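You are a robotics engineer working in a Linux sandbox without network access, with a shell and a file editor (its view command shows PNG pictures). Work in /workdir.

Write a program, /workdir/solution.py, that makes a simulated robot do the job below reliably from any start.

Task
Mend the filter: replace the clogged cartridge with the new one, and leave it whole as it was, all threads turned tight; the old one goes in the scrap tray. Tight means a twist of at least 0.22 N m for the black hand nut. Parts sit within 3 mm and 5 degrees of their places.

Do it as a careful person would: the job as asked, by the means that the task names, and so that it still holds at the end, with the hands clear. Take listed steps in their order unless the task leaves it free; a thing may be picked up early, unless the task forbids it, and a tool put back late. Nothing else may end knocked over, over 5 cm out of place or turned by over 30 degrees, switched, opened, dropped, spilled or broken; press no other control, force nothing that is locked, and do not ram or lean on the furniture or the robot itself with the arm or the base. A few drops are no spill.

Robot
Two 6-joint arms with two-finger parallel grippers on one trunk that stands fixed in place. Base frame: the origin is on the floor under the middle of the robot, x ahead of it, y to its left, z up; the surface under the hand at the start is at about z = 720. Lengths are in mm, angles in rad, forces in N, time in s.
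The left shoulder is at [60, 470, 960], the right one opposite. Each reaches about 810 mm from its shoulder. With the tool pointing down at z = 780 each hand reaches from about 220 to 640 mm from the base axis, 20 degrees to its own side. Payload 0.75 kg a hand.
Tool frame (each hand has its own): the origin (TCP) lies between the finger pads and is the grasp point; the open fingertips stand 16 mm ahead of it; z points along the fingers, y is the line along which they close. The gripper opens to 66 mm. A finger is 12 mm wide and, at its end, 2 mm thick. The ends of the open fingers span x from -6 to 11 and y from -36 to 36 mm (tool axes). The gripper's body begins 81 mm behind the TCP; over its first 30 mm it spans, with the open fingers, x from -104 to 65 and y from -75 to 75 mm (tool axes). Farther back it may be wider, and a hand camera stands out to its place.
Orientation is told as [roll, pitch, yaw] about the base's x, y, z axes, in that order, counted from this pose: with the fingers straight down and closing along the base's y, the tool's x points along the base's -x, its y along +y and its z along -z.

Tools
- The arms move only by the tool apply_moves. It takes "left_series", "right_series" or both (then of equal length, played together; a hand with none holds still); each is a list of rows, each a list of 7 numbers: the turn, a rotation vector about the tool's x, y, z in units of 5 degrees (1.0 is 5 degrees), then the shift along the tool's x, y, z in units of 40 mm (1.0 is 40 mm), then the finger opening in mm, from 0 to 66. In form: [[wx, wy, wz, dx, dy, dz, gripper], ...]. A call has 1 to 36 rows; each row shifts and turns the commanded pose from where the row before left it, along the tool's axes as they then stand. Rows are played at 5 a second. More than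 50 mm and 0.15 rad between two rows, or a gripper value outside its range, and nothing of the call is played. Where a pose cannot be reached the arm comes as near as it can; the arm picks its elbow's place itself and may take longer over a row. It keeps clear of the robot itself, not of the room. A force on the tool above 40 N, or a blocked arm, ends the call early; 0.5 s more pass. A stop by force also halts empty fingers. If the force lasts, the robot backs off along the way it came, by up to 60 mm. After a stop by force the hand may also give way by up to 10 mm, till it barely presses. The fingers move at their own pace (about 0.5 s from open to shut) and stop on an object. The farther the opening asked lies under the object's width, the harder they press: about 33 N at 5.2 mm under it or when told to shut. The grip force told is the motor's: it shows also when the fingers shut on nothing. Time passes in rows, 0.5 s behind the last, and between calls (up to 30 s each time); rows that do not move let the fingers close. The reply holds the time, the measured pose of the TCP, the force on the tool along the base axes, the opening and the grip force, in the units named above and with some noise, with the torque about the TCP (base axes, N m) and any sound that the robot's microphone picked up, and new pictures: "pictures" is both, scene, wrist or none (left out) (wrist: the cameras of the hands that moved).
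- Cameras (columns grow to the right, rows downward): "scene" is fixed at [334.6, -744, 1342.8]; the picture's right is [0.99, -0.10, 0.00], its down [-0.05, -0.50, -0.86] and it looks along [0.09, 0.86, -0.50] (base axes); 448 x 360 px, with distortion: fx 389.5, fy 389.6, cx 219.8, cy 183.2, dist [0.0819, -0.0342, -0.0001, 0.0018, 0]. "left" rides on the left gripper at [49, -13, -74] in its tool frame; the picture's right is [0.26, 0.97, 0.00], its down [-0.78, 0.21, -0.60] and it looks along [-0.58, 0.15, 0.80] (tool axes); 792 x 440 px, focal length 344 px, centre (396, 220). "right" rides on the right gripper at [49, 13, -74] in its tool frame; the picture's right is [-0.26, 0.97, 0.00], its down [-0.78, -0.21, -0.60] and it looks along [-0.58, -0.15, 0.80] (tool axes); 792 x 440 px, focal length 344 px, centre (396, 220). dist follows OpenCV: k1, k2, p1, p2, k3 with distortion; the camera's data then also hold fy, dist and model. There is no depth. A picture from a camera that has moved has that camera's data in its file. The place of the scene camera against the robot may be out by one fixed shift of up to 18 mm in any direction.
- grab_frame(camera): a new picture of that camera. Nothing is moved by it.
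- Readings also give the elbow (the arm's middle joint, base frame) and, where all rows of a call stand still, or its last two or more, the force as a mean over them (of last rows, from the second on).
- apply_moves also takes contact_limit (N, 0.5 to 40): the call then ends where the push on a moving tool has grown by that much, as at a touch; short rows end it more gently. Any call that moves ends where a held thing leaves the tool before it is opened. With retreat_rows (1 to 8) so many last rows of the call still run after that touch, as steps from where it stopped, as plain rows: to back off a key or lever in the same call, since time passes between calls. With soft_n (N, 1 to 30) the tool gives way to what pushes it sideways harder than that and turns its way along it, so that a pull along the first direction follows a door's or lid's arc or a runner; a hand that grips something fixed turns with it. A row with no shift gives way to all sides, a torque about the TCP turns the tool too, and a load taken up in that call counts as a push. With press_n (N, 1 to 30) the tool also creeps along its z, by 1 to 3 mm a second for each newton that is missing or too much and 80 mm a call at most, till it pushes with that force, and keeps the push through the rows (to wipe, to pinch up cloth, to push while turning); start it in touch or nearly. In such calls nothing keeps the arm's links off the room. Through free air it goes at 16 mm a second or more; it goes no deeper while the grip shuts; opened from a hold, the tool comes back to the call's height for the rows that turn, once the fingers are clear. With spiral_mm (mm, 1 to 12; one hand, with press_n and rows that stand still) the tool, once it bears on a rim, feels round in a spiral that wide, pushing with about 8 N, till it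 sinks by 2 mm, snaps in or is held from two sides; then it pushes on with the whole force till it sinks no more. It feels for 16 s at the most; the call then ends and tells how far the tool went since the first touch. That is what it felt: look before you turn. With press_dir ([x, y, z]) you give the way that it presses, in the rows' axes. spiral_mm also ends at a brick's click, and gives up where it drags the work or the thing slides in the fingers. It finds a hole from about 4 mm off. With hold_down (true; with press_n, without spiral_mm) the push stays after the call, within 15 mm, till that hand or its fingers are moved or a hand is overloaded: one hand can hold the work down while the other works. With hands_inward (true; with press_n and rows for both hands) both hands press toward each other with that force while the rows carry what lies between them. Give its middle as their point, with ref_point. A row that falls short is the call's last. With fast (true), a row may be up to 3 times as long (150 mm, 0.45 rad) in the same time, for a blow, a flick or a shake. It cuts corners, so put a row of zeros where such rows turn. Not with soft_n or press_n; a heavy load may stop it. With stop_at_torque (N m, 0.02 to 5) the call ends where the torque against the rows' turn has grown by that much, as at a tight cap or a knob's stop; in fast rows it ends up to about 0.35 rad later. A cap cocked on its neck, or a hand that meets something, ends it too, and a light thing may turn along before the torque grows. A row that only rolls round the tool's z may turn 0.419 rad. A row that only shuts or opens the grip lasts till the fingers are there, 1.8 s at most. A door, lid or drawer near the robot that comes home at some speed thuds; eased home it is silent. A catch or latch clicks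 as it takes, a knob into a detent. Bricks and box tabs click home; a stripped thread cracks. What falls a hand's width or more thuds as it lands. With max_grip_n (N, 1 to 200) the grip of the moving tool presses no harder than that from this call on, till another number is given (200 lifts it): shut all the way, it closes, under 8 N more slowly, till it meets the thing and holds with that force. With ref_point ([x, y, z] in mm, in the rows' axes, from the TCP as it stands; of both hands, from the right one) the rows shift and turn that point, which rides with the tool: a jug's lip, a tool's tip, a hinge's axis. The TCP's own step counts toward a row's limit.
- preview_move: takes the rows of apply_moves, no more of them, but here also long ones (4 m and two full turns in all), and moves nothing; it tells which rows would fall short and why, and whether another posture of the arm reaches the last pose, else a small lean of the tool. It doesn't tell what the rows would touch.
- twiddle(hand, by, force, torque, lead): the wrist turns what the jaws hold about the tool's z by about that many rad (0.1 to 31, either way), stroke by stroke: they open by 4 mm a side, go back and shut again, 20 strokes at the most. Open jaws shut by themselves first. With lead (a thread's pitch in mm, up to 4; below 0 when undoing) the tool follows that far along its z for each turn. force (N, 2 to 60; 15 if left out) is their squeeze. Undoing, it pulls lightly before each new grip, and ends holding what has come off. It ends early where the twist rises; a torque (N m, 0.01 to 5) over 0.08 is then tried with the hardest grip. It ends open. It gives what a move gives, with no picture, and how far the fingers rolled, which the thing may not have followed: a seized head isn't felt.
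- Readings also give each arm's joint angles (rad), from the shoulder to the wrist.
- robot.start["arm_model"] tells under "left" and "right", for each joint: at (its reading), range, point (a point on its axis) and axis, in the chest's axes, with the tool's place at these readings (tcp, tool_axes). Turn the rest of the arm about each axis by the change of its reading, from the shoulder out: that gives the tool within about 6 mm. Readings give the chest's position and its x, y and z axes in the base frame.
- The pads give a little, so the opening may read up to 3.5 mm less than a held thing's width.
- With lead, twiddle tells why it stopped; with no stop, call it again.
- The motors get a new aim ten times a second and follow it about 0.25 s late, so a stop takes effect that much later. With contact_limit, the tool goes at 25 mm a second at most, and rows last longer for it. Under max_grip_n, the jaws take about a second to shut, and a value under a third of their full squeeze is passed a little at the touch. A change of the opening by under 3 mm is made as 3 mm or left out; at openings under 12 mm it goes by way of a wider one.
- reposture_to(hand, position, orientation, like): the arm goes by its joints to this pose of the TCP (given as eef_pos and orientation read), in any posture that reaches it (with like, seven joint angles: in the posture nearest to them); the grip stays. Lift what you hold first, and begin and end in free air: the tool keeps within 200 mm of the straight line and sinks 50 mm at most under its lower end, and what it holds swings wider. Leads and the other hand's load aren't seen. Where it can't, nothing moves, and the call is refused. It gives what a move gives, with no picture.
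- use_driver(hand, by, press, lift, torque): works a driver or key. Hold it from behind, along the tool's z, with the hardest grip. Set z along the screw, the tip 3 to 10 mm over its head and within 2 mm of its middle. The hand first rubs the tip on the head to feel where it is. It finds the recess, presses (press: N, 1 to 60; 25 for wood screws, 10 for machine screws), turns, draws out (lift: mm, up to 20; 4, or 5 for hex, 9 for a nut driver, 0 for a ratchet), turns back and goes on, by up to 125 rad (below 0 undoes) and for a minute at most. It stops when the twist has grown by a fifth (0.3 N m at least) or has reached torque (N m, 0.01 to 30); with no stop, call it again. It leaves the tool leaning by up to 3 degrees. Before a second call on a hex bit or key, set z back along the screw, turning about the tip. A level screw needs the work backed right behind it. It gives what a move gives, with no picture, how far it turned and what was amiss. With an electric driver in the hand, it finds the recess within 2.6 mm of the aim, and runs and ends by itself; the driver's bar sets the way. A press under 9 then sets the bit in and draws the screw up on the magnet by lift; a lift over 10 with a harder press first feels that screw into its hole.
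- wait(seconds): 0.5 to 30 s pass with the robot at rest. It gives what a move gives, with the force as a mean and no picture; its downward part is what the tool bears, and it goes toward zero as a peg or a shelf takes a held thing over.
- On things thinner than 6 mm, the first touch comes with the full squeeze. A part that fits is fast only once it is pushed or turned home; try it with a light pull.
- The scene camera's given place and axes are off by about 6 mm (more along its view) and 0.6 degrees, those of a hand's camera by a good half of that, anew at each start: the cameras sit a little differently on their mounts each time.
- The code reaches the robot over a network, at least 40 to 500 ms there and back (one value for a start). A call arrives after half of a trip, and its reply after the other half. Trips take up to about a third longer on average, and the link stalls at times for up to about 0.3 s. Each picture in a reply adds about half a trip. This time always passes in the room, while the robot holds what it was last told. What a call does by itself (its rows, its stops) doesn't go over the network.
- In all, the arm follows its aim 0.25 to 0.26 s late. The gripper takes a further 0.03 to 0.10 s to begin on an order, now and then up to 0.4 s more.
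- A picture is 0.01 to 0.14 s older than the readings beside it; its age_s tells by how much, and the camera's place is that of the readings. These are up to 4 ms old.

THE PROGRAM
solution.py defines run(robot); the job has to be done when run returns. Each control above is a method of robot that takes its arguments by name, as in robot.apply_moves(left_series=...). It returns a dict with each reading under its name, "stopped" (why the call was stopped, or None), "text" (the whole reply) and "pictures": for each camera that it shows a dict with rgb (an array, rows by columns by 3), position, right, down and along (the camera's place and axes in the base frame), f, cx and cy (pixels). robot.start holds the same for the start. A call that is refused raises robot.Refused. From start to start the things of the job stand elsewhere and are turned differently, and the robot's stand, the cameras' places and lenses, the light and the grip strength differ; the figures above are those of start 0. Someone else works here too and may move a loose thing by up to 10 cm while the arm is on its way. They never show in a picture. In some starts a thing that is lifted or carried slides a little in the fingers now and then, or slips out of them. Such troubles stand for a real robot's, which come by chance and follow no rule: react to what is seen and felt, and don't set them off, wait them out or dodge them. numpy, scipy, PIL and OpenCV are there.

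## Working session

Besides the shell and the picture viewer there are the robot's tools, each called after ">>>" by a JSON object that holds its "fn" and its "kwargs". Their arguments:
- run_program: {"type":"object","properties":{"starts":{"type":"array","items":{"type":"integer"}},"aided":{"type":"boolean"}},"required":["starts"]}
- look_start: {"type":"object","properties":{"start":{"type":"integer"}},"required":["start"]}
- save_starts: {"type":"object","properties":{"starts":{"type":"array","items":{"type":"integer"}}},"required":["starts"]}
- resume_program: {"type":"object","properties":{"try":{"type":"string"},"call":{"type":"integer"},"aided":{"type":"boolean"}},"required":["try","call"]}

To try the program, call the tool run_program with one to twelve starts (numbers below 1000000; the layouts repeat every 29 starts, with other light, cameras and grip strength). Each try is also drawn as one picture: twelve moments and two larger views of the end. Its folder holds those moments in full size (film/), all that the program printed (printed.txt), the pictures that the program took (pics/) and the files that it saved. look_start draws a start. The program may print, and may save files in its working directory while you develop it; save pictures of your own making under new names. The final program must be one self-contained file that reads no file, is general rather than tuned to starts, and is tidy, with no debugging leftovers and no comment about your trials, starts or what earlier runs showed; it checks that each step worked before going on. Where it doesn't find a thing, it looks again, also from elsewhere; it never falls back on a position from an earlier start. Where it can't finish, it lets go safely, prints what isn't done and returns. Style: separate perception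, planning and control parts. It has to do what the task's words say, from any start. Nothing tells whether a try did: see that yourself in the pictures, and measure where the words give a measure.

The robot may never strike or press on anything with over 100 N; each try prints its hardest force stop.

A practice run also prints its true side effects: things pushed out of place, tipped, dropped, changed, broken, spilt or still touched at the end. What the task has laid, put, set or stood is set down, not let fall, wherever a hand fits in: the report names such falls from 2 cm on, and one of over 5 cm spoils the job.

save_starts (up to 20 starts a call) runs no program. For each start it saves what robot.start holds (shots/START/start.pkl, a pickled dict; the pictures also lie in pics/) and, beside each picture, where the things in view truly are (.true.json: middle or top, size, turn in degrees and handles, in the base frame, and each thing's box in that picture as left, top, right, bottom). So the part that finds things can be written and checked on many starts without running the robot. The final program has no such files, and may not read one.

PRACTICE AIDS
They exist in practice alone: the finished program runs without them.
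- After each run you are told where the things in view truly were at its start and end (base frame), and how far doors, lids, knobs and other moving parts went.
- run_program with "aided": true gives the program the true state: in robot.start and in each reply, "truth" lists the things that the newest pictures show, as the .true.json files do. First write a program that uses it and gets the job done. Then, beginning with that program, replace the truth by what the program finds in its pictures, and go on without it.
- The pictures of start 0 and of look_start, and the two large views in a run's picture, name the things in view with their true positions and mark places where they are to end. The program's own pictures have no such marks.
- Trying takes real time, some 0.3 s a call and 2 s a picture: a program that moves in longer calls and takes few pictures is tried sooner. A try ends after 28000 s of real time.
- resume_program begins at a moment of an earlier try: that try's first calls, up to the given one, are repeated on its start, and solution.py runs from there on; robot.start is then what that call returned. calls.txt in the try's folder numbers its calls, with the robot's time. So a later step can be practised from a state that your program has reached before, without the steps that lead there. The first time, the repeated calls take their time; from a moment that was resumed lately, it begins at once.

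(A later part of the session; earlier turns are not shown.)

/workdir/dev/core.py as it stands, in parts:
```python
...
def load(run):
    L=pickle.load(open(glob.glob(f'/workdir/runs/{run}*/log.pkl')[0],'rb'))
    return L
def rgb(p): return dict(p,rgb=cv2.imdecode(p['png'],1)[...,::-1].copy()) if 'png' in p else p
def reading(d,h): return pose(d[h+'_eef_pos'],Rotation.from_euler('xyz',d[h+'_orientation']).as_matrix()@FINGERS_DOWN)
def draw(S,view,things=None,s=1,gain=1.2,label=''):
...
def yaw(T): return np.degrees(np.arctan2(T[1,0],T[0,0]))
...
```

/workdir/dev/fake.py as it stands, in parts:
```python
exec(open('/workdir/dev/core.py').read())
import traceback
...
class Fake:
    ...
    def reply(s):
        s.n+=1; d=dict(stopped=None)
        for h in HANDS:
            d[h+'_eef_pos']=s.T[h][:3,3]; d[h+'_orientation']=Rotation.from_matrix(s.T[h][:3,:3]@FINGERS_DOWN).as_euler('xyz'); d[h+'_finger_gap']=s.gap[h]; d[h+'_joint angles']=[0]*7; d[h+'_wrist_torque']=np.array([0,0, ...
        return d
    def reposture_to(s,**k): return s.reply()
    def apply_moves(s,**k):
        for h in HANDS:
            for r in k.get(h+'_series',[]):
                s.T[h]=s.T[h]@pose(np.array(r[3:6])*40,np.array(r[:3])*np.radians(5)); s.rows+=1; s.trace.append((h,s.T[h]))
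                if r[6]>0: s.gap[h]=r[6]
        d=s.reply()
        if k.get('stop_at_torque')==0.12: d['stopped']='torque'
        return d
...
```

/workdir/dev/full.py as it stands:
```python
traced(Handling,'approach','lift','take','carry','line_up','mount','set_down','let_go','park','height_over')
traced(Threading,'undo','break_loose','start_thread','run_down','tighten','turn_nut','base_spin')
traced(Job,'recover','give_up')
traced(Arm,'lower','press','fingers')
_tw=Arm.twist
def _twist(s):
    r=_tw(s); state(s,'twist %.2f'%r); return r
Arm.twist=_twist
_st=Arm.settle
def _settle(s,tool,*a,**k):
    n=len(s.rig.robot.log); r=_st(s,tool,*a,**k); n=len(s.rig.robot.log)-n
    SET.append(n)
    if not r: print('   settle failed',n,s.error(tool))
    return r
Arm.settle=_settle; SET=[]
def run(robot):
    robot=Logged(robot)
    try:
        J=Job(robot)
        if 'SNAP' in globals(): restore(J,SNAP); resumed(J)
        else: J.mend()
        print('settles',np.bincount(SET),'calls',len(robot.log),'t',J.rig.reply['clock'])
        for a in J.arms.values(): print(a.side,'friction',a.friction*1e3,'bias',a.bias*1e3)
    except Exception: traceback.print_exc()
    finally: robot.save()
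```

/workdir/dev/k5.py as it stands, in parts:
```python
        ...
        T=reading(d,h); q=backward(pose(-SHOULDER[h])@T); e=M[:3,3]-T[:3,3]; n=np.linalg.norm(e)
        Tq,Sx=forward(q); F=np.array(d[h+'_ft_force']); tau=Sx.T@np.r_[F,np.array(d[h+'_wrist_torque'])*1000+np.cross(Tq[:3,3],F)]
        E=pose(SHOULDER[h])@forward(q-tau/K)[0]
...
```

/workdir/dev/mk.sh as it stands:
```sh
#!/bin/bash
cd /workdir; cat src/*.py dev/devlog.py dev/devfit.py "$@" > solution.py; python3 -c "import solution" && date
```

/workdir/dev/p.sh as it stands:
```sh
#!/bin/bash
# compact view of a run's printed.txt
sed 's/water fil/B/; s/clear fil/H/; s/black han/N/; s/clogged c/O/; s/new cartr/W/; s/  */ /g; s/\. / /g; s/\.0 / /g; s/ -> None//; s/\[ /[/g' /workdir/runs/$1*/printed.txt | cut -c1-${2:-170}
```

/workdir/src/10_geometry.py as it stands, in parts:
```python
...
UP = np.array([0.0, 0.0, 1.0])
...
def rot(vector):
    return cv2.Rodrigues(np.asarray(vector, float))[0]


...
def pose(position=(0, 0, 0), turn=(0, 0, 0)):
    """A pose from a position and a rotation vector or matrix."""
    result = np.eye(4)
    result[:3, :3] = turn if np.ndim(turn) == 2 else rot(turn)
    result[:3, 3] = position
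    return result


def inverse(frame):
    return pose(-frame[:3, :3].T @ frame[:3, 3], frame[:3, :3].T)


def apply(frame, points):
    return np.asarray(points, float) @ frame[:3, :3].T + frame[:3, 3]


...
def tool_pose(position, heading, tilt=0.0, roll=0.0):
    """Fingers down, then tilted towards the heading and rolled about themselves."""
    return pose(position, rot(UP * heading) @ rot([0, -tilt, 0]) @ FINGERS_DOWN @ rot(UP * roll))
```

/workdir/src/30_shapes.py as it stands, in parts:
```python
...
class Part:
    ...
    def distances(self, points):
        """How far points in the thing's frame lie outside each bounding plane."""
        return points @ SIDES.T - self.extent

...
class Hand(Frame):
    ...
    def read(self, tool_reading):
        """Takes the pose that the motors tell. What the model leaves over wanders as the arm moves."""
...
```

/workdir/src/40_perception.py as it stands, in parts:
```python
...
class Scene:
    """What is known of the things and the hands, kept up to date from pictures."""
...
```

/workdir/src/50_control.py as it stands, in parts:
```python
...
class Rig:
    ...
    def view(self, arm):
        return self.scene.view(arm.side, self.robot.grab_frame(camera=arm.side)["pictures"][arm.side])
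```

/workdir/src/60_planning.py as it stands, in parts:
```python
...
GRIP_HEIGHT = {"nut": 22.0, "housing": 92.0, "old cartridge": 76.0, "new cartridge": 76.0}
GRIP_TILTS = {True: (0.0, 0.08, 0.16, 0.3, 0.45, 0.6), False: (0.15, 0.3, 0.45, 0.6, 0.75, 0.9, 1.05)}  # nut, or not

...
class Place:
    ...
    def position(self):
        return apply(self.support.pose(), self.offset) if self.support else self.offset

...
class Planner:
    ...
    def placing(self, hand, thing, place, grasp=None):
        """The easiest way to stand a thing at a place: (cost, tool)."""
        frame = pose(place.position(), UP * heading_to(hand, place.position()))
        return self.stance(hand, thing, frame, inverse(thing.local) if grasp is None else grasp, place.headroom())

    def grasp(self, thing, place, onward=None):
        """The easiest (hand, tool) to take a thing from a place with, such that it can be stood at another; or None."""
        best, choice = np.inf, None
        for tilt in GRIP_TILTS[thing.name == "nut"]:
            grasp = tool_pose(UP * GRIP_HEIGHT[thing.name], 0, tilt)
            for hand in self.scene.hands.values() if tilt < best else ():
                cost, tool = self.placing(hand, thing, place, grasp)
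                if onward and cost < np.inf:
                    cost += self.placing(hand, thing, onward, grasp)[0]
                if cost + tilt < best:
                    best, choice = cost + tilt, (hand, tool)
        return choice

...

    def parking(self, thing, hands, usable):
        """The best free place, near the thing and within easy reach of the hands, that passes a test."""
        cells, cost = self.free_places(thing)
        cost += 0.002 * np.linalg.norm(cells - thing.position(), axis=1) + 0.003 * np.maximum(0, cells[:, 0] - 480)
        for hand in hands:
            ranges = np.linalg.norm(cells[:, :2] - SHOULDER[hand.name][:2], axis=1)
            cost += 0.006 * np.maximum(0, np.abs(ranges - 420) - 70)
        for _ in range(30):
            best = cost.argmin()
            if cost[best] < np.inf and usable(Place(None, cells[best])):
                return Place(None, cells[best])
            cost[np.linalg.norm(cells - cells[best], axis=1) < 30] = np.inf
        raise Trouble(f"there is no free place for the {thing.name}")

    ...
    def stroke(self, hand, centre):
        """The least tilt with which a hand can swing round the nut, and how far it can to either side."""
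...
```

```bash
cd /workdir; python3 - <<'E'
def sub(f,a,b):
    s=open(f).read(); assert a in s,(f,a); open(f,'w').write(s.replace(a,b))
f='/workdir/src/60_planning.py'
s=open(f).read(); i=s.index('    def grasp(self, thing, place'); j=s.index('    def parking(self')
s=s[:i]+'''    def tilts(self, hand, thing, onward):
        """The tilts at which a thing may be gripped. The nut goes onto the rod at the one at which it is turned."""
        if thing.name != "nut":
            return GRIP_TILTS
        if onward is None:
            return (0.0, *GRIP_TILTS)
        return (self.stroke(hand, onward.position() + UP * GRIP_HEIGHT["nut"]) or ())[:1]

    def grasp(self, thing, place, onward=None):
        """The easiest (hand, tool) to take a thing from a place with, such that it can be stood at another; or None."""
        best, choice = np.inf, None
        for hand in self.scene.hands.values():
            for tilt in self.tilts(hand, thing, onward):
                grasp = tool_pose(UP * GRIP_HEIGHT[thing.name], 0, tilt)
                cost, tool = self.placing(hand, thing, place, grasp) if tilt < best else (np.inf, None)
                if onward and cost < np.inf:
                    cost += self.placing(hand, thing, onward, grasp)[0]
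                if cost + tilt < best:
                    best, choice = cost + tilt, (hand, tool)
        return choice

    def free_places(self, thing):
        """The cells of the table, each with a cost for standing a thing there: it should be bare all round."""
        cells = self.scene.cells.reshape(-1, 3)
        room = 10 * cv2.distanceTransform(np.pad(self.scene.bare, 1).astype(np.uint8), cv2.DIST_L2, 5)[1:-1, 1:-1]
        cost = np.where(room > thing.radius + 22, 0.01 * np.maximum(0, 100 - room), np.inf).ravel()
        for other in self.scene.things.values():
            if other.known and other is not thing:
                local = apply(inverse(other.pose()), cells)
                apart = np.min([part.distances(local)[:, :16].max(1) for part in other.parts], axis=0)
                cost += np.where(apart > thing.radius + 30, 0.008 * np.maximum(0, 140 - apart), np.inf)
        return cells, cost

'''+s[j:]
s=s.replace('''GRIP_TILTS = {True: (0.0, 0.08, 0.16, 0.3, 0.45, 0.6), False: (0.15, 0.3, 0.45, 0.6, 0.75, 0.9, 1.05)}  # nut, or not''','GRIP_TILTS = (0.15, 0.3, 0.45, 0.6, 0.75, 0.9, 1.05)')
open(f,'w').write(s)
E
(python3 dev/fake.py $(seq 0 14) > /tmp/f1 2>&1 & python3 dev/fake.py $(seq 15 28) > /tmp/f2 2>&1; wait); cat /tmp/f1 /tmp/f2 | grep -v mended | cut -c1-260 | sed 's/| calls.*cpu//' | head -80; dev/mk.sh dev/full.py
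```

```text
0 nut r0.00 ->(399,-360) hou r0.15 ->(550,-390) old r0.15 ->(379,50) old l0.15 ->tray new r0.15 ->base hou r0.15 ->base nut r0.00 ->base  7
1 nut r0.00 ->(470,-289) hou r0.30 ->(399,-380) old l0.60 ->tray new r0.30 ->base hou r0.30 ->base nut r0.00 ->base  6
2 nut l0.00 ->(380,280) hou l0.15 ->(470,280) old l0.15 ->tray new r0.60 ->base hou l0.15 ->base nut l0.00 ->base  5
3 nut r0.00 ->(399,-380) hou r0.15 ->(540,-379) old l0.30 ->tray new r0.15 ->base hou r0.15 ->base nut r0.00 ->base  6
4 nut l0.00 ->(380,270) hou l0.15 ->(339,200) old l0.15 ->tray new r0.60 ->base hou l0.15 ->base nut l0.00 ->base  5
5 nut l0.06 ->(379,239) hou l0.30 ->(359,80) old l0.30 ->tray new l0.45 ->base hou l0.30 ->base nut l0.12 ->base  7
6 nut l0.00 ->(380,250) hou l0.30 ->(340,129) old l0.15 ->tray new r0.60 ->base hou l0.30 ->base nut l0.00 ->base  6
7 nut l0.00 ->(380,260) hou l0.15 ->(340,190) old l0.15 ->tray new r0.45 ->base hou l0.15 ->base nut l0.00 ->base  5
8 nut r0.00 ->(399,-380) hou r0.15 ->(540,-380) old l0.90 ->tray new r0.30 ->base hou r0.15 ->base nut r0.00 ->base  5
9 nut r0.00 ->(400,-360) hou r0.15 ->(540,-380) old l0.60 ->tray new r0.60 ->base hou r0.15 ->base nut r0.00 ->base  5
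10 nut l0.00 ->(400,279) hou l0.15 ->(509,280) old l0.45 ->tray new r0.60 ->base hou l0.15 ->base nut l0.00 ->base  5
11 nut l0.00 ->(380,219) hou l0.30 ->(359,299) old l0.30 ->tray new r0.30 ->base hou l0.30 ->base nut l0.00 ->base  6
12 NOVIEW-l NOVIEW-l nut r0.00 ->(370,-49) hou r0.15 ->(539,-379) old r0.15 ->(349,69) old l0.30 ->tray new r0.30 ->base hou r0.15 ->base nut r0.00 ->base  6
13 nut r0.00 ->(469,-379) hou r0.15 ->(539,-240) old l0.90 ->tray new r0.15 ->base hou r0.15 ->base nut r0.00 ->base  7
14 nut r0.00 ->(479,-380) hou r0.15 ->(530,-320) old r0.15 ->tray new r0.15 ->base hou r0.15 ->base nut r0.00 ->base  5
15 nut l0.18 ->(390,240) hou l0.45 ->(360,79) old l0.30 ->tray new r0.15 ->(380,-119) new l0.60 ->base hou l0.45 ->base nut l0.18 ->base  9
16 nut l0.00 ->(380,229) hou l0.15 ->(360,309) old l0.15 ->tray new r0.30 ->base hou l0.15 ->base nut l0.00 ->base  6
17 nut r0.00 ->(399,-380) hou r0.15 ->(509,-269) old l0.75 ->tray new r0.15 ->base hou r0.15 ->base nut r0.00 ->base  6
18 nut l0.00 ->(380,250) hou l0.30 ->(339,169) old l0.30 ->tray new r0.45 ->base hou l0.30 ->base nut l0.00 ->base  5
19 nut r0.00 ->(479,-310) hou r0.15 ->(379,-329) old l0.45 ->tray new r0.15 ->base hou r0.15 ->base nut r0.00 ->base  6
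20 nut l0.00 ->(379,250) hou l0.15 ->(520,300) old l0.30 ->tray new r0.30 ->base hou l0.15 ->base nut l0.00 ->base  5
21 nut l0.00 ->(380,260) hou l0.15 ->(339,190) old l0.15 ->tray new r0.45 ->base hou l0.15 ->base nut l0.00 ->base  5
22 nut l0.06 ->(380,220) hou l0.30 ->(360,300) old l0.30 ->tray new l0.30 ->base hou l0.30 ->base nut l0.06 ->base  7
23 nut l0.00 ->(379,220) hou l0.15 ->(360,300) old l0.15 ->tray new r0.30 ->base hou l0.15 ->base nut l0.00 ->base  6
24 nut l0.00 ->(379,249) hou l0.15 ->(529,80) old l0.15 ->tray new r0.30 ->base hou l0.30 ->base nut l0.00 ->base  5
25 nut r0.00 ->(479,-290) hou r0.15 ->(380,-379) old l0.60 ->tray new r0.30 ->base hou r0.15 ->base nut r0.00 ->base  6
26 NOVIEW-l NOVIEW-l nut r0.00 ->(379,-339) hou r0.15 ->(379,-139) old r0.15 ->(330,59) old l0.45 ->tray new r0.30 ->base hou r0.15 ->base nut r0.00 ->base  7
27 nut r0.00 ->(479,-380) hou r0.15 ->(369,-270) old l0.75 ->tray new r0.75 ->base hou r0.15 ->base nut r0.00 ->base  6
28 nut l0.00 ->(379,209) hou l0.15 ->(360,299) old l0.15 ->tray new r0.15 ->base hou l0.15 ->base nut l0.00 ->base  5
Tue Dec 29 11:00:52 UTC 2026
```

>>> {"fn": "run_program", "kwargs": {"starts": [54,44,55], "aided": true}}

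```text
start 54: the program ran to its end; ended at 1180 s after 690 calls; force stops 0; side effects: none; picture: runs/019_start54/film.png
truly, at the start (base frame, mm): water filter base middle [388.0, -113.0, 797.0], turned -107.0 degrees; new cartridge middle [519.0, -47.0, 770.0], turned -173.0 degrees; clear filter housing middle [392.0, -69.0, 805.0], turned -107.0 degrees; black hand nut middle [392.0, -69.0, 877.0], turned -107.0 degrees; clogged cartridge middle [392.0, -69.0, 804.0], turned -107.0 degrees; filter scrap top [560.0, 140.0, 724.0], turned -87.0 degrees; scrap tray middle [560.0, 140.0, 737.0], turned -87.0 degrees
truly, at the end (base frame, mm): water filter base middle [455.0, -160.0, 797.0], turned -91.0 degrees; new cartridge middle [447.0, -117.0, 804.0], turned -99.0 degrees; clear filter housing middle [447.0, -117.0, 805.0], turned -47.0 degrees; black hand nut middle [447.0, -117.0, 877.0], turned 9.0 degrees; clogged cartridge middle [563.0, 139.0, 774.0], turned -74.0 degrees; filter scrap top [560.0, 140.0, 724.0], turned -87.0 degrees
.4 Tz -0.09 gap 66.0 q5 -0.303 
#620 fingers 66.00 -> 65.9 [ 462.2 -126.5  882.4] Fz -1.1 Tz -0.01 gap 65.9 q5 -2.601 
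#624 r tray 117 0.89 0.5 | base 176 0.82 0.5 | base NO 182 0.45 1.1
#624 t1033 > approach right nut 
#627 r base 236 0.92 1.2 | tray 86 0.99 0.8
#629 r base 300 0.84 1.1 | tray 101 0.99 0.3
    < approach True
#634 l base 154 0.77 0.4 | tray 108 0.80 0.7
#634 t1050 > run_down right
#635 fingers 52.00 -> 51.9 [ 459.4 -126.   886.2] Fz -0.2 Tz 0.01 gap 51.9 q5 0.001 
#637 r base 317 0.76 1.8
#639 fingers 0.00 -> 35.5 [ 459.1 -124.4  886.4] Fz 0.2 Tz -0.03 gap 35.5 q5 -2.601 
#639 t1058 > turn_nut right -5.20
#640 t1070 > tighten right
#641 fingers 52.00 -> 52.5 [ 457.7 -123.6  882.3] Fz 1.3 Tz -0.03 gap 52.5 q5 1.179 
#644 r base NO 323 0.39 2.4 | base NO 322 0.39 0.9
Trouble: the base is not seen
#644 t1076 > recover 
#646 fingers 66.00 -> 66.0 [316.4  39.9 939.3] Fz -1.9 Tz -0.08 gap 66.0 q5 -0.305 
#648 fingers 66.00 -> 66.0 [ 459.  -124.1  882.9] Fz -2.5 Tz -0.04 gap 66.0 q5 -2.591 
#652 r tray 118 0.89 0.4 | base NO 171 0.44 0.5 | base NO 172 0.56 1.2 | base 168 0.75 2.1
#652 t1093 > approach right nut 
#655 r base 274 0.76 1.4 | tray 82 0.99 0.2
#657 r base 326 0.62 1.0 | base NO 325 0.63 1.0 | tray 100 0.98 0.8
    < approach True
#663 l base 156 0.75 0.7 | tray 108 0.84 1.1
#663 t1111 > run_down right
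#664 fingers 52.00 -> 52.0 [ 461.5 -125.6  885.8] Fz -0.1 Tz -0.02 gap 52.0 q5 0.006 
#666 r base 324 0.41 2.3 | base NO 322 0.39 1.5
#668 fingers 0.00 -> 35.2 [ 460.6 -126.   885.4] Fz 0.0 Tz -0.04 gap 35.2 q5 -2.597 
#668 t1119 > turn_nut right -5.20
#671 fingers 52.00 -> 52.3 [ 458.8 -126.5  881.1] Fz -2.1 Tz 0.01 gap 52.3 q5 2.602 
#673 r base 334 0.56 3.9 | base NO 332 0.56 2.4
#678 fingers 0.00 -> 34.8 [ 458.3 -125.7  885.5] Fz -0.1 Tz -0.06 gap 34.8 q5 -2.596 
#678 t1145 > turn_nut right -5.20
#679 t1157 > tighten right
#680 fingers 52.00 -> 52.0 [ 453.1 -121.3  880.1] Fz 1.6 Tz 0.0 gap 52.0 q5 1.283 
#683 r base NO 331 0.33 4.5 | base NO 333 0.29 2.1
Trouble: the base is not seen
#683 t1163 > give_up 
#685 fingers 66.00 -> 66.0 [316.4  38.5 939.5] Fz -1.8 Tz -0.08 gap 66.0 q5 -0.303 
#688 fingers 66.00 -> 66.0 [ 453.  -122.7  881.3] Fz 0.4 Tz 0.03 gap 66.0 q5 -2.582 
Not done: do the nut up tight; get the hands clear.
settles [31 18  9  3  1 17] calls 691 t 1180.2
left friction [ 2.5 11.4  5.3  2.6  4.3  3.3] bias [ 0.8 -3.5  0.8 -0.8 -2.   1.6]
right friction [ 6.5 14.8  7.4  2.8  4.1  4.4] bias [ 1.9 -1.8 -0.1  0.  -0.9  0.8]

start 44: the program ran to its end; ended at 1606 s after 742 calls; force stops 0; side effects: none; picture: runs/019_start44/film.png
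truly, at the start (base frame, mm): water filter base middle [507.0, 69.0, 797.0], turned -136.0 degrees; new cartridge middle [562.0, -261.0, 770.0], turned 149.0 degrees; clear filter housing middle [531.0, 105.0, 805.0], turned -136.0 degrees; black hand nut middle [531.0, 105.0, 877.0], turned -136.0 degrees; clogged cartridge middle [531.0, 105.0, 804.0], turned -136.0 degrees; filter scrap top [610.0, 290.0, 724.0], turned -87.0 degrees; scrap tray middle [610.0, 290.0, 737.0], turned -87.0 degrees
truly, at the end (base frame, mm): water filter base middle [499.0, 114.0, 797.0], turned 175.0 degrees; new cartridge middle [543.0, 120.0, 804.0], turned 109.0 degrees; clear filter housing middle [543.0, 119.0, 805.0], turned -16.0 degrees; black hand nut middle [543.0, 120.0, 877.0], turned 177.0 degrees; clogged cartridge middle [612.0, 292.0, 774.0], turned -99.0 degrees; filter scrap top [611.0, 293.0, 724.0], turned -88.0 degrees
fingers 52.00 -> 51.8 [539.5 104.1 884. ] Fz -1.3 Tz -0.02 gap 51.8 q5 1.075 
#688 l base 289 0.84 1.8 | tray 69 0.72 0.9
#691 fingers 0.00 -> 35.3 [540.  103.5 885.2] Fz 0.8 Tz -0.05 gap 35.3 q5 -1.095 
#691 t1488 > turn_nut left -2.00
#693 fingers 52.00 -> 51.5 [541.  105.5 884.7] Fz -2.0 Tz 0.04 gap 51.5 q5 1.063 
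#695 l base 300 0.58 3.9 | base NO 296 0.60 1.9 | tray 68 0.62 1.1
#697 fingers 0.00 -> 35.8 [540.6 106.9 886. ] Fz -2.9 Tz -0.01 gap 35.8 q5 -1.105 
#697 t1504 > turn_nut left -2.00
#699 fingers 52.00 -> 52.1 [543.6 109.2 884.6] Fz 0.2 Tz -0.03 gap 52.1 q5 1.060 
#701 l base 297 0.49 4.8 | base NO 298 0.49 1.4 | tray 69 0.49 1.0 | tray NO 65 0.44 0.9
#705 fingers 0.00 -> 35.6 [542.9 110.8 884.5] Fz -0.2 Tz -0.07 gap 35.6 q5 -1.101 
#705 t1524 > turn_nut left -2.00
#707 fingers 52.00 -> 51.5 [539.6 105.3 884. ] Fz 0.1 Tz 0.04 gap 51.5 q5 1.056 
#709 l base 284 0.54 5.8 | base 292 0.73 3.2 | tray 71 0.49 1.0 | tray NO 69 0.58 0.8
#713 fingers 0.00 -> 35.3 [539.5 106.3 883.6] Fz 0.3 Tz -0.02 gap 35.3 q5 -1.094 
#713 t1545 > turn_nut left -2.00
#715 fingers 52.00 -> 51.8 [540.5 108.6 882.6] Fz 0.4 Tz 0.02 gap 51.8 q5 1.056 
#717 l base 295 0.58 3.9 | base NO 298 0.63 2.5 | tray 69 0.58 1.0 | tray NO 66 0.59 1.0
   settle failed 5 [-1.7  0.4 -2.9]
#723 fingers 0.00 -> 35.6 [538.  108.6 882.7] Fz 2.3 Tz 0.05 gap 35.6 q5 -1.103 
#723 t1569 > turn_nut left -2.00
#724 t1571 > tighten left
#725 fingers 52.00 -> 52.4 [537.  109.6 882.9] Fz 0.2 Tz 0.0 gap 52.4 q5 -1.095 
#728 l base 298 0.66 3.6 | tray 67 0.59 0.8 | tray NO 64 0.51 0.9
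#731 fingers 0.00 -> 35.6 [538.2 110.6 884.9] Fz 3.0 Tz 0.16 gap 35.6 q5 -1.101 
#731 t1582 > turn_nut left -0.15
#732 twist 0.19 [539.  113.1 885.1] Fz 6.0 Tz 0.21 gap 35.6 q5 -0.982 
#732 t1584 > turn_nut left -0.17
#733 twist 0.27 [540.5 117.1 884.7] Fz 5.6 Tz 0.28 gap 35.6 q5 -0.840 
#733 t1587 > turn_nut left -0.12
#734 twist 0.39 [541.  119.1 884.9] Fz 6.6 Tz 0.51 gap 35.6 q5 -0.752 
    < tighten True
#735 t1590 > base_spin left 
#736 r base NO 141 0.40 2.8 | base NO 138 0.43 1.6 | tray 76 0.75 1.5
    < base_spin 0.025678068794617547
#736 t1590 > let_go left nut
#738 fingers 66.00 -> 65.5 [540.4 119.5 884.9] Fz -1.6 Tz -0.03 gap 65.5 q5 -0.752 
#740 l base 253 0.75 3.2 | tray 197 0.73 2.5
The filter is mended.
settles [19 17 12 10  7 12] calls 743 t 1606.1
left friction [ 2.7 17.5  8.3  3.1  3.   2.6] bias [-0.8 -4.5  3.5 -0.4 -3.9 -0.6]
right friction [2.6 9.5 6.  3.4 4.6 3.9] bias [-1.8 -2.2 -2.3  1.5  1.2 -3. ]

start 55: the program ran to its end; ended at 748 s after 379 calls; force stops 0; side effects: none; picture: runs/019_start55/film.png
truly, at the start (base frame, mm): water filter base middle [541.0, -269.0, 797.0], turned -70.0 degrees; new cartridge middle [461.0, -4.0, 770.0], turned 34.0 degrees; clear filter housing middle [518.0, -232.0, 805.0], turned -70.0 degrees; black hand nut middle [518.0, -232.0, 877.0], turned -70.0 degrees; clogged cartridge middle [518.0, -232.0, 804.0], turned -70.0 degrees; filter scrap top [610.0, 90.0, 724.0], turned -87.0 degrees
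truly, at the end (base frame, mm): water filter base middle [485.0, -267.0, 797.0], turned -144.0 degrees; new cartridge middle [514.0, -234.0, 804.0], turned -42.0 degrees; clear filter housing middle [514.0, -234.0, 805.0], turned -142.0 degrees; black hand nut middle [515.0, -234.0, 877.0], turned -97.0 degrees; clogged cartridge middle [613.0, 90.0, 774.0], turned 65.0 degrees; filter scrap top [610.0, 90.0, 724.0], turned -87.0 degrees
Tz 0.04 gap 34.8 q5 -1.810 
#335 t643 > turn_nut right -0.15
#336 twist 0.03 [ 516.2 -239.9  889.5] Fz 10.9 Tz 0.03 gap 34.8 q5 -1.660 
#336 t645 > turn_nut right -0.15
#337 twist 0.05 [ 516.2 -239.9  889.5] Fz 11.1 Tz 0.05 gap 34.8 q5 -1.514 
#337 t648 > turn_nut right -0.16
#338 twist 0.03 [ 516.  -240.   889.4] Fz 12.7 Tz 0.03 gap 34.8 q5 -1.364 
#338 t650 > turn_nut right -0.15
#339 twist 0.03 [ 515.9 -240.   889.4] Fz 11.1 Tz 0.03 gap 34.8 q5 -1.211 
    < tighten False
#340 t653 > base_spin right 
#341 l base 67 0.90 0.3
    < base_spin -0.0016996024015413305
#341 t653 > run_down right
#342 fingers 52.00 -> 51.8 [ 515.8 -239.9  889.6] Fz 0.0 Tz 0.01 gap 51.8 q5 -1.210 
#344 r base 340 0.71 2.0 | tray 37 0.76 1.6
#345 fingers 0.00 -> 35.5 [ 516.4 -239.2  890.3] Fz 0.5 Tz 0.02 gap 35.5 q5 -2.562 
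#345 t661 > turn_nut right -5.20
#347 fingers 52.00 -> 52.5 [ 515.8 -238.   889.1] Fz -0.6 Tz 0.06 gap 52.5 q5 2.638 
#349 r base 349 0.76 2.1 | tray 39 0.77 1.0
#350 fingers 0.00 -> 35.5 [ 515.9 -238.7  889.9] Fz -0.2 Tz 0.04 gap 35.5 q5 -2.550 
#350 t674 > turn_nut right -5.20
#352 fingers 52.00 -> 51.8 [ 515.7 -238.   888.6] Fz -1.3 Tz 0.02 gap 51.8 q5 2.645 
#354 r base 343 0.79 2.0 | tray 35 0.74 1.0
#356 fingers 0.00 -> 35.5 [ 516.5 -238.3  887. ] Fz -0.2 Tz -0.02 gap 35.5 q5 -2.550 
#356 t688 > turn_nut right -5.20
#358 fingers 52.00 -> 51.8 [ 515.7 -237.6  886.1] Fz -0.2 Tz 0.03 gap 51.8 q5 2.648 
#360 r base 341 0.78 1.9 | tray 37 0.73 1.1
#361 fingers 0.00 -> 35.5 [ 516.3 -238.1  886.5] Fz 2.1 Tz 0.0 gap 35.5 q5 -2.550 
#361 t702 > turn_nut right -5.20
#363 t716 > tighten right
#364 fingers 52.00 -> 52.2 [ 515.1 -238.3  883.6] Fz 1.8 Tz -0.01 gap 52.2 q5 1.482 
#367 r base 351 0.43 4.2 | base NO 350 0.56 3.9 | tray 29 0.83 1.1
#370 fingers 0.00 -> 35.5 [ 515.5 -239.   885.8] Fz 0.4 Tz 0.03 gap 35.5 q5 -2.551 
#370 t728 > turn_nut right -0.15
#371 twist 0.71 [ 515.5 -238.8  885.4] Fz 6.8 Tz 0.72 gap 35.5 q5 -2.465 
    < tighten True
#372 t731 > base_spin right 
#373 l base 58 0.62 0.3 | base NO 60 0.60 0.3
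    < base_spin 0.09529306963760623
#373 t731 > let_go right nut
#375 fingers 66.00 -> 65.5 [ 514.7 -239.2  885.3] Fz 0.5 Tz 0.03 gap 65.5 q5 -2.462 
#377 r base 312 0.60 2.5 | base NO 313 0.60 2.3 | tray 76 0.92 0.4
The filter is mended.
settles [28 10  1  4  0  1] calls 380 t 747.7
left friction [ 2.7 10.4  6.9  1.8  4.4  2.2] bias [ 0.4 -4.3 -0.6  0.   0.6  0.5]
right friction [ 3.2 14.7  5.7  3.4  3.8  4.1] bias [-0.5  1.5 -2.  -0.3 -0.8 -0.6]
```

```bash
cd /workdir; ls runs | tail -4; cat > dev/tr.py <<'E'
# compact trace: truth of base/nut at each look along with calls
exec(open('/workdir/dev/core.py').read())
L=load(sys.argv[1]); a,b=(int(x) for x in sys.argv[2:4]); last=None
for i,(nm,kw,d) in list(enumerate(L))[a:b]:
    T={t['name']:t for t in d.get('truth',[])}
    s=''
    if nm=='apply_moves':
        h=[k for k in kw if k.endswith('_series')][0][:-7]; R=np.array(kw[h+'_series'])
        s='%s n%d roll %.2f g%d %s pos %s F %s Tz %.2f q5 %.2f gap %.1f %s'%(h[0],len(R),R[:,2].sum()*np.radians(5),R[-1,6],kw.get('stop_at_torque',''),np.array(d[h+'_eef_pos']),np.array(d[h+'_ft_force']).round(),d[h+'_wrist_torque'][2],d[h+'_joint angles'][6],d[h+'_finger_gap'],(d['stopped'] or '')[:18])
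    elif nm=='grab_frame':
        s='look '+kw['camera'][0]
        B=T.get('water filter base')
        if B:
            y=np.radians(B['yaw']); r=np.array(B['centre'])-rot(UP*y)@[43.3,9,77]; s+=' rod %s y%d t%s'%(r,B['yaw'],B['tilt'])
        for k,n in (('black hand nut','N'),('clear filter housing','H')):
            if k in T: s+=' %s %s y%d t%s'%(n,np.array(T[k]['centre']),T[k]['yaw'],T[k]['tilt'])
        for n in d.get('notes',[]):
            if 'state' in n:
                fr=n['state']['frames']; S=Scene(); k=S.belief.frames.index(S.things['base']); s+=' est %s y%.0f'%(fr[k][1][:2,3],yaw(fr[k][1])); k=S.belief.frames.index(S.things['nut']); s+=' nh %.1f'%(fr[k][1][2,3]-144)
    else: s=nm
    print(i,s.replace('. ',' ').replace('  ',' ').replace('  ',' ').replace('[ ','['))
E
dev/p.sh 019_start55 140 | head -150
```

```text
018_start25
019_start44
019_start54
019_start55
#2 l tray NO 92 0.58 1.9 | tray NO 90 0.32 1.7 | tray 93 0.80 1.6 | tray NO 92 0.23 0.7 | new NO 40 0.20 0.2 | new NO 35 0.27 0.3 | new NO 4
#4 r base 163 0.87 1.1 | base NO 152 0.52 1.2 | new 69 0.81 0.2 | new NO 33 0.39 0.2 | new 69 0.80 0.7
#8 l base 179 0.85 1.8 | new 38 0.95 1 | tray 51 0.94 2.1
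#11 r base 192 0.95 1 | new 33 0.97 0.2
#13 r base 237 0.90 1 | new 37 0.94 0.2 | tray 97 0.92 0.6
#15 r base 238 0.80 0.9 | new 41 0.96 0.3 | tray 54 0.79 0.5
#17 r base 246 0.83 0.8
#17 t38 > undo 
#17 t38 > approach right nut 
#20 r base 256 0.91 0.7 | new 120 0.97 0.7
#22 r base 317 0.89 1 | new 103 0.94 0.2
 < approach True
#29 l base 152 0.83 0.9 | new 52 0.95 0.2 | tray 35 0.91 0.8
#29 t57 > break_loose right
#30 fingers 52.00 -> 52.2 [520.1 -235.3 888.3] Fz 0.9 Tz -0.06 gap 52.2 q5 0.056 
#32 r base 351 0.82 2.2
#33 fingers 0.00 -> 35.1 [520.4 -234.7 887.7] Fz 0.8 Tz 0.03 gap 35.1 q5 2.652 
#33 t65 > turn_nut right 0.40
#34 t68 > base_spin right 
#35 l base 158 0.76 0.5 | new 51 0.94 0.4 | tray 35 0.94 0.5
 < base_spin 0.00410052137145959
#36 fingers 52.00 -> 52.2 [520.7 -234.6 887.4] Fz 0.7 Tz -0.01 gap 52.2 q5 2.250 
#38 r base 353 0.84 1.3
#42 fingers 0.00 -> 34.8 [519.8 -235.7 886.4] Fz -0.7 Tz 0.02 gap 34.8 q5 2.646 
#42 t79 > turn_nut right 2.39
#44 fingers 52.00 -> 51.8 [519.8 -236.1 886.8] Fz -0.6 Tz -0.04 gap 51.8 q5 0.260 
#46 r base 351 0.77 1.8
#47 fingers 0.00 -> 35.5 [520 -235.7 886.7] Fz 0.3 Tz -0.04 gap 35.5 q5 2.649 
#47 t88 > turn_nut right 5.20
#49 fingers 52.00 -> 51.8 [520.2 -236.1 887.7] Fz 0.2 Tz -0.02 gap 51.8 q5 -2.549 
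#51 r base 349 0.77 0.7
#52 fingers 0.00 -> 35.5 [519.8 -235.5 887.5] Fz 0.4 Tz -0.02 gap 35.5 q5 2.651 
#52 t101 > turn_nut right 5.20
#54 fingers 52.00 -> 51.4 [520.9 -236.4 888.7] Fz 1.8 Tz 0.01 gap 51.4 q5 -2.542 
#56 r base 353 0.77 1.0
#57 fingers 0.00 -> 35.5 [520.6 -236 889.1] Fz 2.6 Tz -0.02 gap 35.5 q5 2.645 
#57 t114 > turn_nut right 5.20
#59 fingers 52.00 -> 52.5 [521.1 -236.1 890.2] Fz -0.5 Tz -0.06 gap 52.5 q5 -2.557 
#61 r base 353 0.76 1.6
#62 fingers 0.00 -> 35.5 [520.9 -236.4 890.2] Fz -0.4 Tz 0.01 gap 35.5 q5 2.647 
#62 t127 > turn_nut right 5.20
#64 fingers 52.00 -> 52.2 [520.9 -236.1 891.4] Fz -1.6 Tz -0.07 gap 52.2 q5 -2.555 
#66 r base 355 0.81 0.8
#67 fingers 0.00 -> 35.1 [521.1 -236 891.9] Fz -0.3 Tz 0 gap 35.1 q5 2.649 
#67 t140 > turn_nut right 5.20
#69 fingers 52.00 -> 52.2 [521.4 -236 892.9] Fz 0.7 Tz -0.01 gap 52.2 q5 -2.550 
#71 r base 361 0.83 0.9
#72 fingers 0.00 -> 34.8 [521.1 -235.5 893.1] Fz -0.1 Tz -0.02 gap 34.8 q5 2.645 
#72 t152 > turn_nut right 5.20
#74 fingers 52.00 -> 51.8 [522 -235.9 893.9] Fz 1.2 Tz -0.02 gap 51.8 q5 -2.553 
#76 r base 357 0.89 0.7
#78 fingers 0.00 -> 34.8 [521.2 -235.9 894.7] Fz 0.8 Tz -0.01 gap 34.8 q5 2.639 
#78 t166 > turn_nut right 5.20
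#79 t171 > lift right nut
#81 l base 143 0.82 0.5 | nut 24 0.67 0.9 | new 47 0.95 0.3 | tray 36 0.94 0.5 [nut [-0.8 0.2 157.4] lean 0.7]
#83 l base 147 0.82 0.3 | nut 24 0.65 0.2 | new 47 0.95 0.3 | tray 36 0.94 0.5 [nut [0.3 0.9 168.6] lean 0.7]
#85 r base 197 0.79 0.9 | nut 84 0.85 0.8 | new 104 0.95 0.6 | tray 53 0.89 2.4 [nut [0.3 -0.2 163.8] lean 0.8]
 < lift True
#85 t178 > park right nut 
#85 t178 > carry right nut 
#88 r base 47 0.91 1.2 | nut 83 0.64 0.3 [nut [-131.9 -114.1 167 ] lean 0.2]
#88 t189 > set_down right nut 
#90 r base 104 0.92 1.3 | nut 83 0.63 0.3 [nut [-132.1 -114.3 44.6] lean 0.1]
#94 press 8.00 -> 0.6960708147400965 [392.1 -350 743.4] Fz -0.8 Tz -0.04 gap 34.8 q5 -0.054 
#94 lower -> True [392.1 -350 743.4] Fz -0.8 Tz -0.04 gap 34.8 q5 -0.054 
#94 t200 > let_go right nut
#96 fingers 66.00 -> 65.9 [392.6 -349.6 743.5] Fz -0.7 Tz -0.01 gap 65.9 q5 -0.054 
#98 r base 167 0.89 1.1 | nut 97 0.40 0.7 | nut NO 97 0.40 0.3
#98 t204 > take housing
#98 t204 > approach right housing 
#101 r base 178 0.90 1 | new 81 0.97 1.0
#103 r base 248 0.93 0.8 | new 55 0.92 0.3
 < approach True
#109 l base 113 0.76 0.4 | nut 41 0.49 1.5 | nut 41 0.66 0.3 | new 94 0.94 0.8 | tray 32 0.88 0.7
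#110 fingers 0.00 -> 58.5 [519.1 -236.7 838.9] Fz -0.2 Tz -0.04 gap 58.5 q5 0.064 
#110 t227 > lift right housing
#112 l base 80 0.78 0.2 | hous 31 0.77 0.6 | nut 41 0.67 0.1 | new 92 0.93 0.5 | tray 31 0.90 0.5 [hous [-1.3 -1 32 ] lean 0.4]
#114 l base 92 0.75 0.4 | hous 30 0.61 0.5 | hous 31 0.81 0.5 | nut 41 0.69 0.1 | new 92 0.93 0.3 | tray 31 0.94 0.6 [hous [-1 -0.3 45.2] le
#116 r base 27 1.00 0.1 | hous 178 0.77 1.3 | new 50 0.96 0.7 | tray 54 0.77 1.4 [hous [-2 0.1 166.7] lean 0.4]
 < lift True
#116 t236 > park right housing 
#116 t236 > carry right housing 
#119 r base 268 0.85 0.9 | hous 178 0.89 0.4 [hous [-141.9 87.5 166.6] lean 0.4]
#119 t245 > set_down right housing 
#121 r base 228 0.89 0.8 | hous 177 0.83 0.3 | new 20 1.00 0.3 | tray 45 1.00 0.7 [hous [-141.5 86.5 42.4] lean 0.2]
#125 press 8.00 -> 0.10117372286390491 [380.3 -148.9 813 ] Fz -3.1 Tz 0.05 gap 58.5 q5 -0.031 
#125 lower -> True [380.3 -148.9 813 ] Fz -3.1 Tz 0.05 gap 58.5 q5 -0.031 
#125 t256 > let_go right housing
#127 fingers 66.00 -> 65.9 [380.3 -149.1 813 ] Fz -0.6 Tz -0.08 gap 65.9 q5 -0.034 
#129 r base 247 0.88 0.7 | hous 171 0.88 0.8 | new 130 0.93 0.6 | tray 90 0.98 0.9
#129 t261 > take old cartridge 
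#129 t261 > approach right old cartridge 
#132 r base 219 0.85 0.7 | new 48 0.94 0.4 | tray 47 1.00 0.5
#134 r base 324 0.82 0.7 | tray 52 0.94 0.7
 < approach True
#138 l base 130 0.78 0.3 | hous 74 1.00 1.8 | nut 35 0.73 0.7 | new 47 0.95 0.7 | tray 65 0.95 0.6
#139 fingers 0.00 -> 43.3 [520 -236.3 832.1] Fz 0.3 Tz 0.03 gap 43.3 q5 -0.356 
#139 t281 > lift right old cartridge
#141 l base 68 0.74 0.2 | hous 74 1.00 1 | nut 35 0.77 0.4 | old 57 0.73 0.6 | new 48 0.95 0.6 | tray 65 0.95 0.5 [old [-1 -1.4 39.3] lean 0
#143 l base 67 0.63 0.1 | hous 74 1.00 0.7 | nut 35 0.74 0.3 | old 59 0.79 0.5 | new 48 0.95 0.6 | tray 65 0.94 0.4 [old [-0.7 -1 51.8] lean
#145 r base 45 1.00 0.2 | old 259 0.77 1.4 | new 107 0.94 0.6 [old [0.4 -0.9 165.3] lean 0.7]
 < lift True
#145 t290 > park right old cartridge 
#145 t290 > carry right old cartridge 
#148 r old 259 0.75 0.6 | new 156 0.88 1 | tray 65 0.62 0.7 | tray NO 65 0.63 0.1 [old [-172.2 275.8 171.3] lean 0.3]
#148 t301 > set_down right old cartridge 
#150 r old 261 0.82 0.7 | new 240 0.89 0.9 | tray 36 0.78 1.2 [old [-161.1 295.3 46 ] lean 0.2]
#154 press 8.00 -> 0.09563379312612597 [361.4 60.7 798.9] Fz -2.6 Tz 0 gap 43.3 q5 -0.039 
#154 lower -> True [361.4 60.7 798.9] Fz -2.6 Tz 0 gap 43.3 q5 -0.039 
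#154 t312 > let_go right old cartridge
#156 fingers 66.00 -> 65.9 [361 59.8 797.8] Fz -0.9 Tz 0.03 gap 65.9 q5 -0.039 
#158 r old 237 0.72 1 | new 251 0.92 0.8 | tray 38 0.68 0.8
#158 t316 > take old cartridge 
#158 t316 > approach left old cartridge 
#162 l base 47 0.47 1.2 | base NO 31 0.29 3.4 | nut 40 0.73 0.9 | old 129 0.88 1.8 | new 146 0.91 1.2
#164 l hous 38 0.49 1.2 | hous NO 39 0.51 0.3 | nut 41 0.76 0.5 | old 189 0.82 1.3 | new 109 0.91 0.8
 settle failed 5 [1.4 0.5 2.6]
 settle failed 3 [-1 1.1 -3.4]
 < approach True
#175 fingers 0.00 -> 42.9 [360.3 60.5 792.7] Fz 0.5 Tz 0.03 gap 42.9 q5 2.126 
#175 t349 > lift left old cartridge
#177 l hous 48 0.51 1.4 | hous NO 47 0.52 0.3 | old 216 0.78 0.6 [old [-160.5 299.6 37.3] lean 0.8]
 < lift True
#177 t351 > carry left old cartridge 
#180 l old 216 0.81 0.3 [old [94.4 321.5 175.9] lean 0.8]
#182 r base 44 0.98 0.7 | old 73 0.96 1 | new 110 0.90 1 | tray 104 0.85 0.4 [old [93.6 322.1 175 ] lean 0.7]
#182 t364 > set_down left old cartridge 
#184 l old 216 0.82 0.2 | tray 43 1.00 2.4 [old [94 321.5 47.1] lean 0.2]
#189 press 8.00 -> 0.25715370499870005 [614.9 85.6 795.2] Fz -2.7 Tz 0.03 gap 42.9 q5 0.142 
#189 lower -> True [614.9 85.6 795.2] Fz -2.7 Tz 0.03 gap 42.9 q5 0.142 
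#189 t376 > let_go left old cartridge
#191 fingers 66.00 -> 65.9 [615.2 85.2 795.3] Fz 0.1 Tz -0.01 gap 65.9 q5 0.145 
#193 l base 20 0.90 0.8 | tray 263 0.92 1.7
#193 t382 > take Widge 
#193 t382 > approach right Widge 
#198 r new 143 0.91 0.8 | tray 174 0.87 2.8
#200 r new 219 0.92 0.9 | tray 171 0.89 1.7
 < approach True
#204 fingers 0.00 -> 42.9 [464.5 -7 794.8] Fz -0.2 Tz -0.01 gap 42.9 q5 0.043 
#204 t403 > lift right Widge
#206 r new 254 0.89 0.7 | tray 33 0.81 0.6 [new [-56.7 228.8 40.1] lean 0.1]
 < lift True
#206 t405 > carry right Widge 
#208 r base 22 1.00 0.6 | new 252 0.48 1.1 | new 244 0.89 0.8 [new [-1.2 -1.4 162.3] lean 0.5]
#210 l base 82 0.69 0.2 | hous 49 1.00 1 | nut 39 0.77 0.2 | new 81 0.82 0.6 | tray 35 0.94 0.4 [new [-0.3 -1.1 163 ] lean 0.5]
#210 t416 > mount right Widge 
#210 t416 > line_up right Widge 130.00 
#212 r base 23 1.00 0.4 | new 244 0.88 0.3 [new [0.1 -1.6 161.7] lean 0.2]
#213 l base 82 0.68 0.3 | hous 49 1.00 0.6 | nut 39 0.73 0.1 | new 81 0.82 0.8 | tray 35 0.97 0.3 [new [0.3 -1.5 161.7] lean 0.2]
#219 lower 9.00 -> False [520.1 -235.4 935 ] Fz -1.9 Tz 0.02 gap 42.9 q5 -0.492 
```

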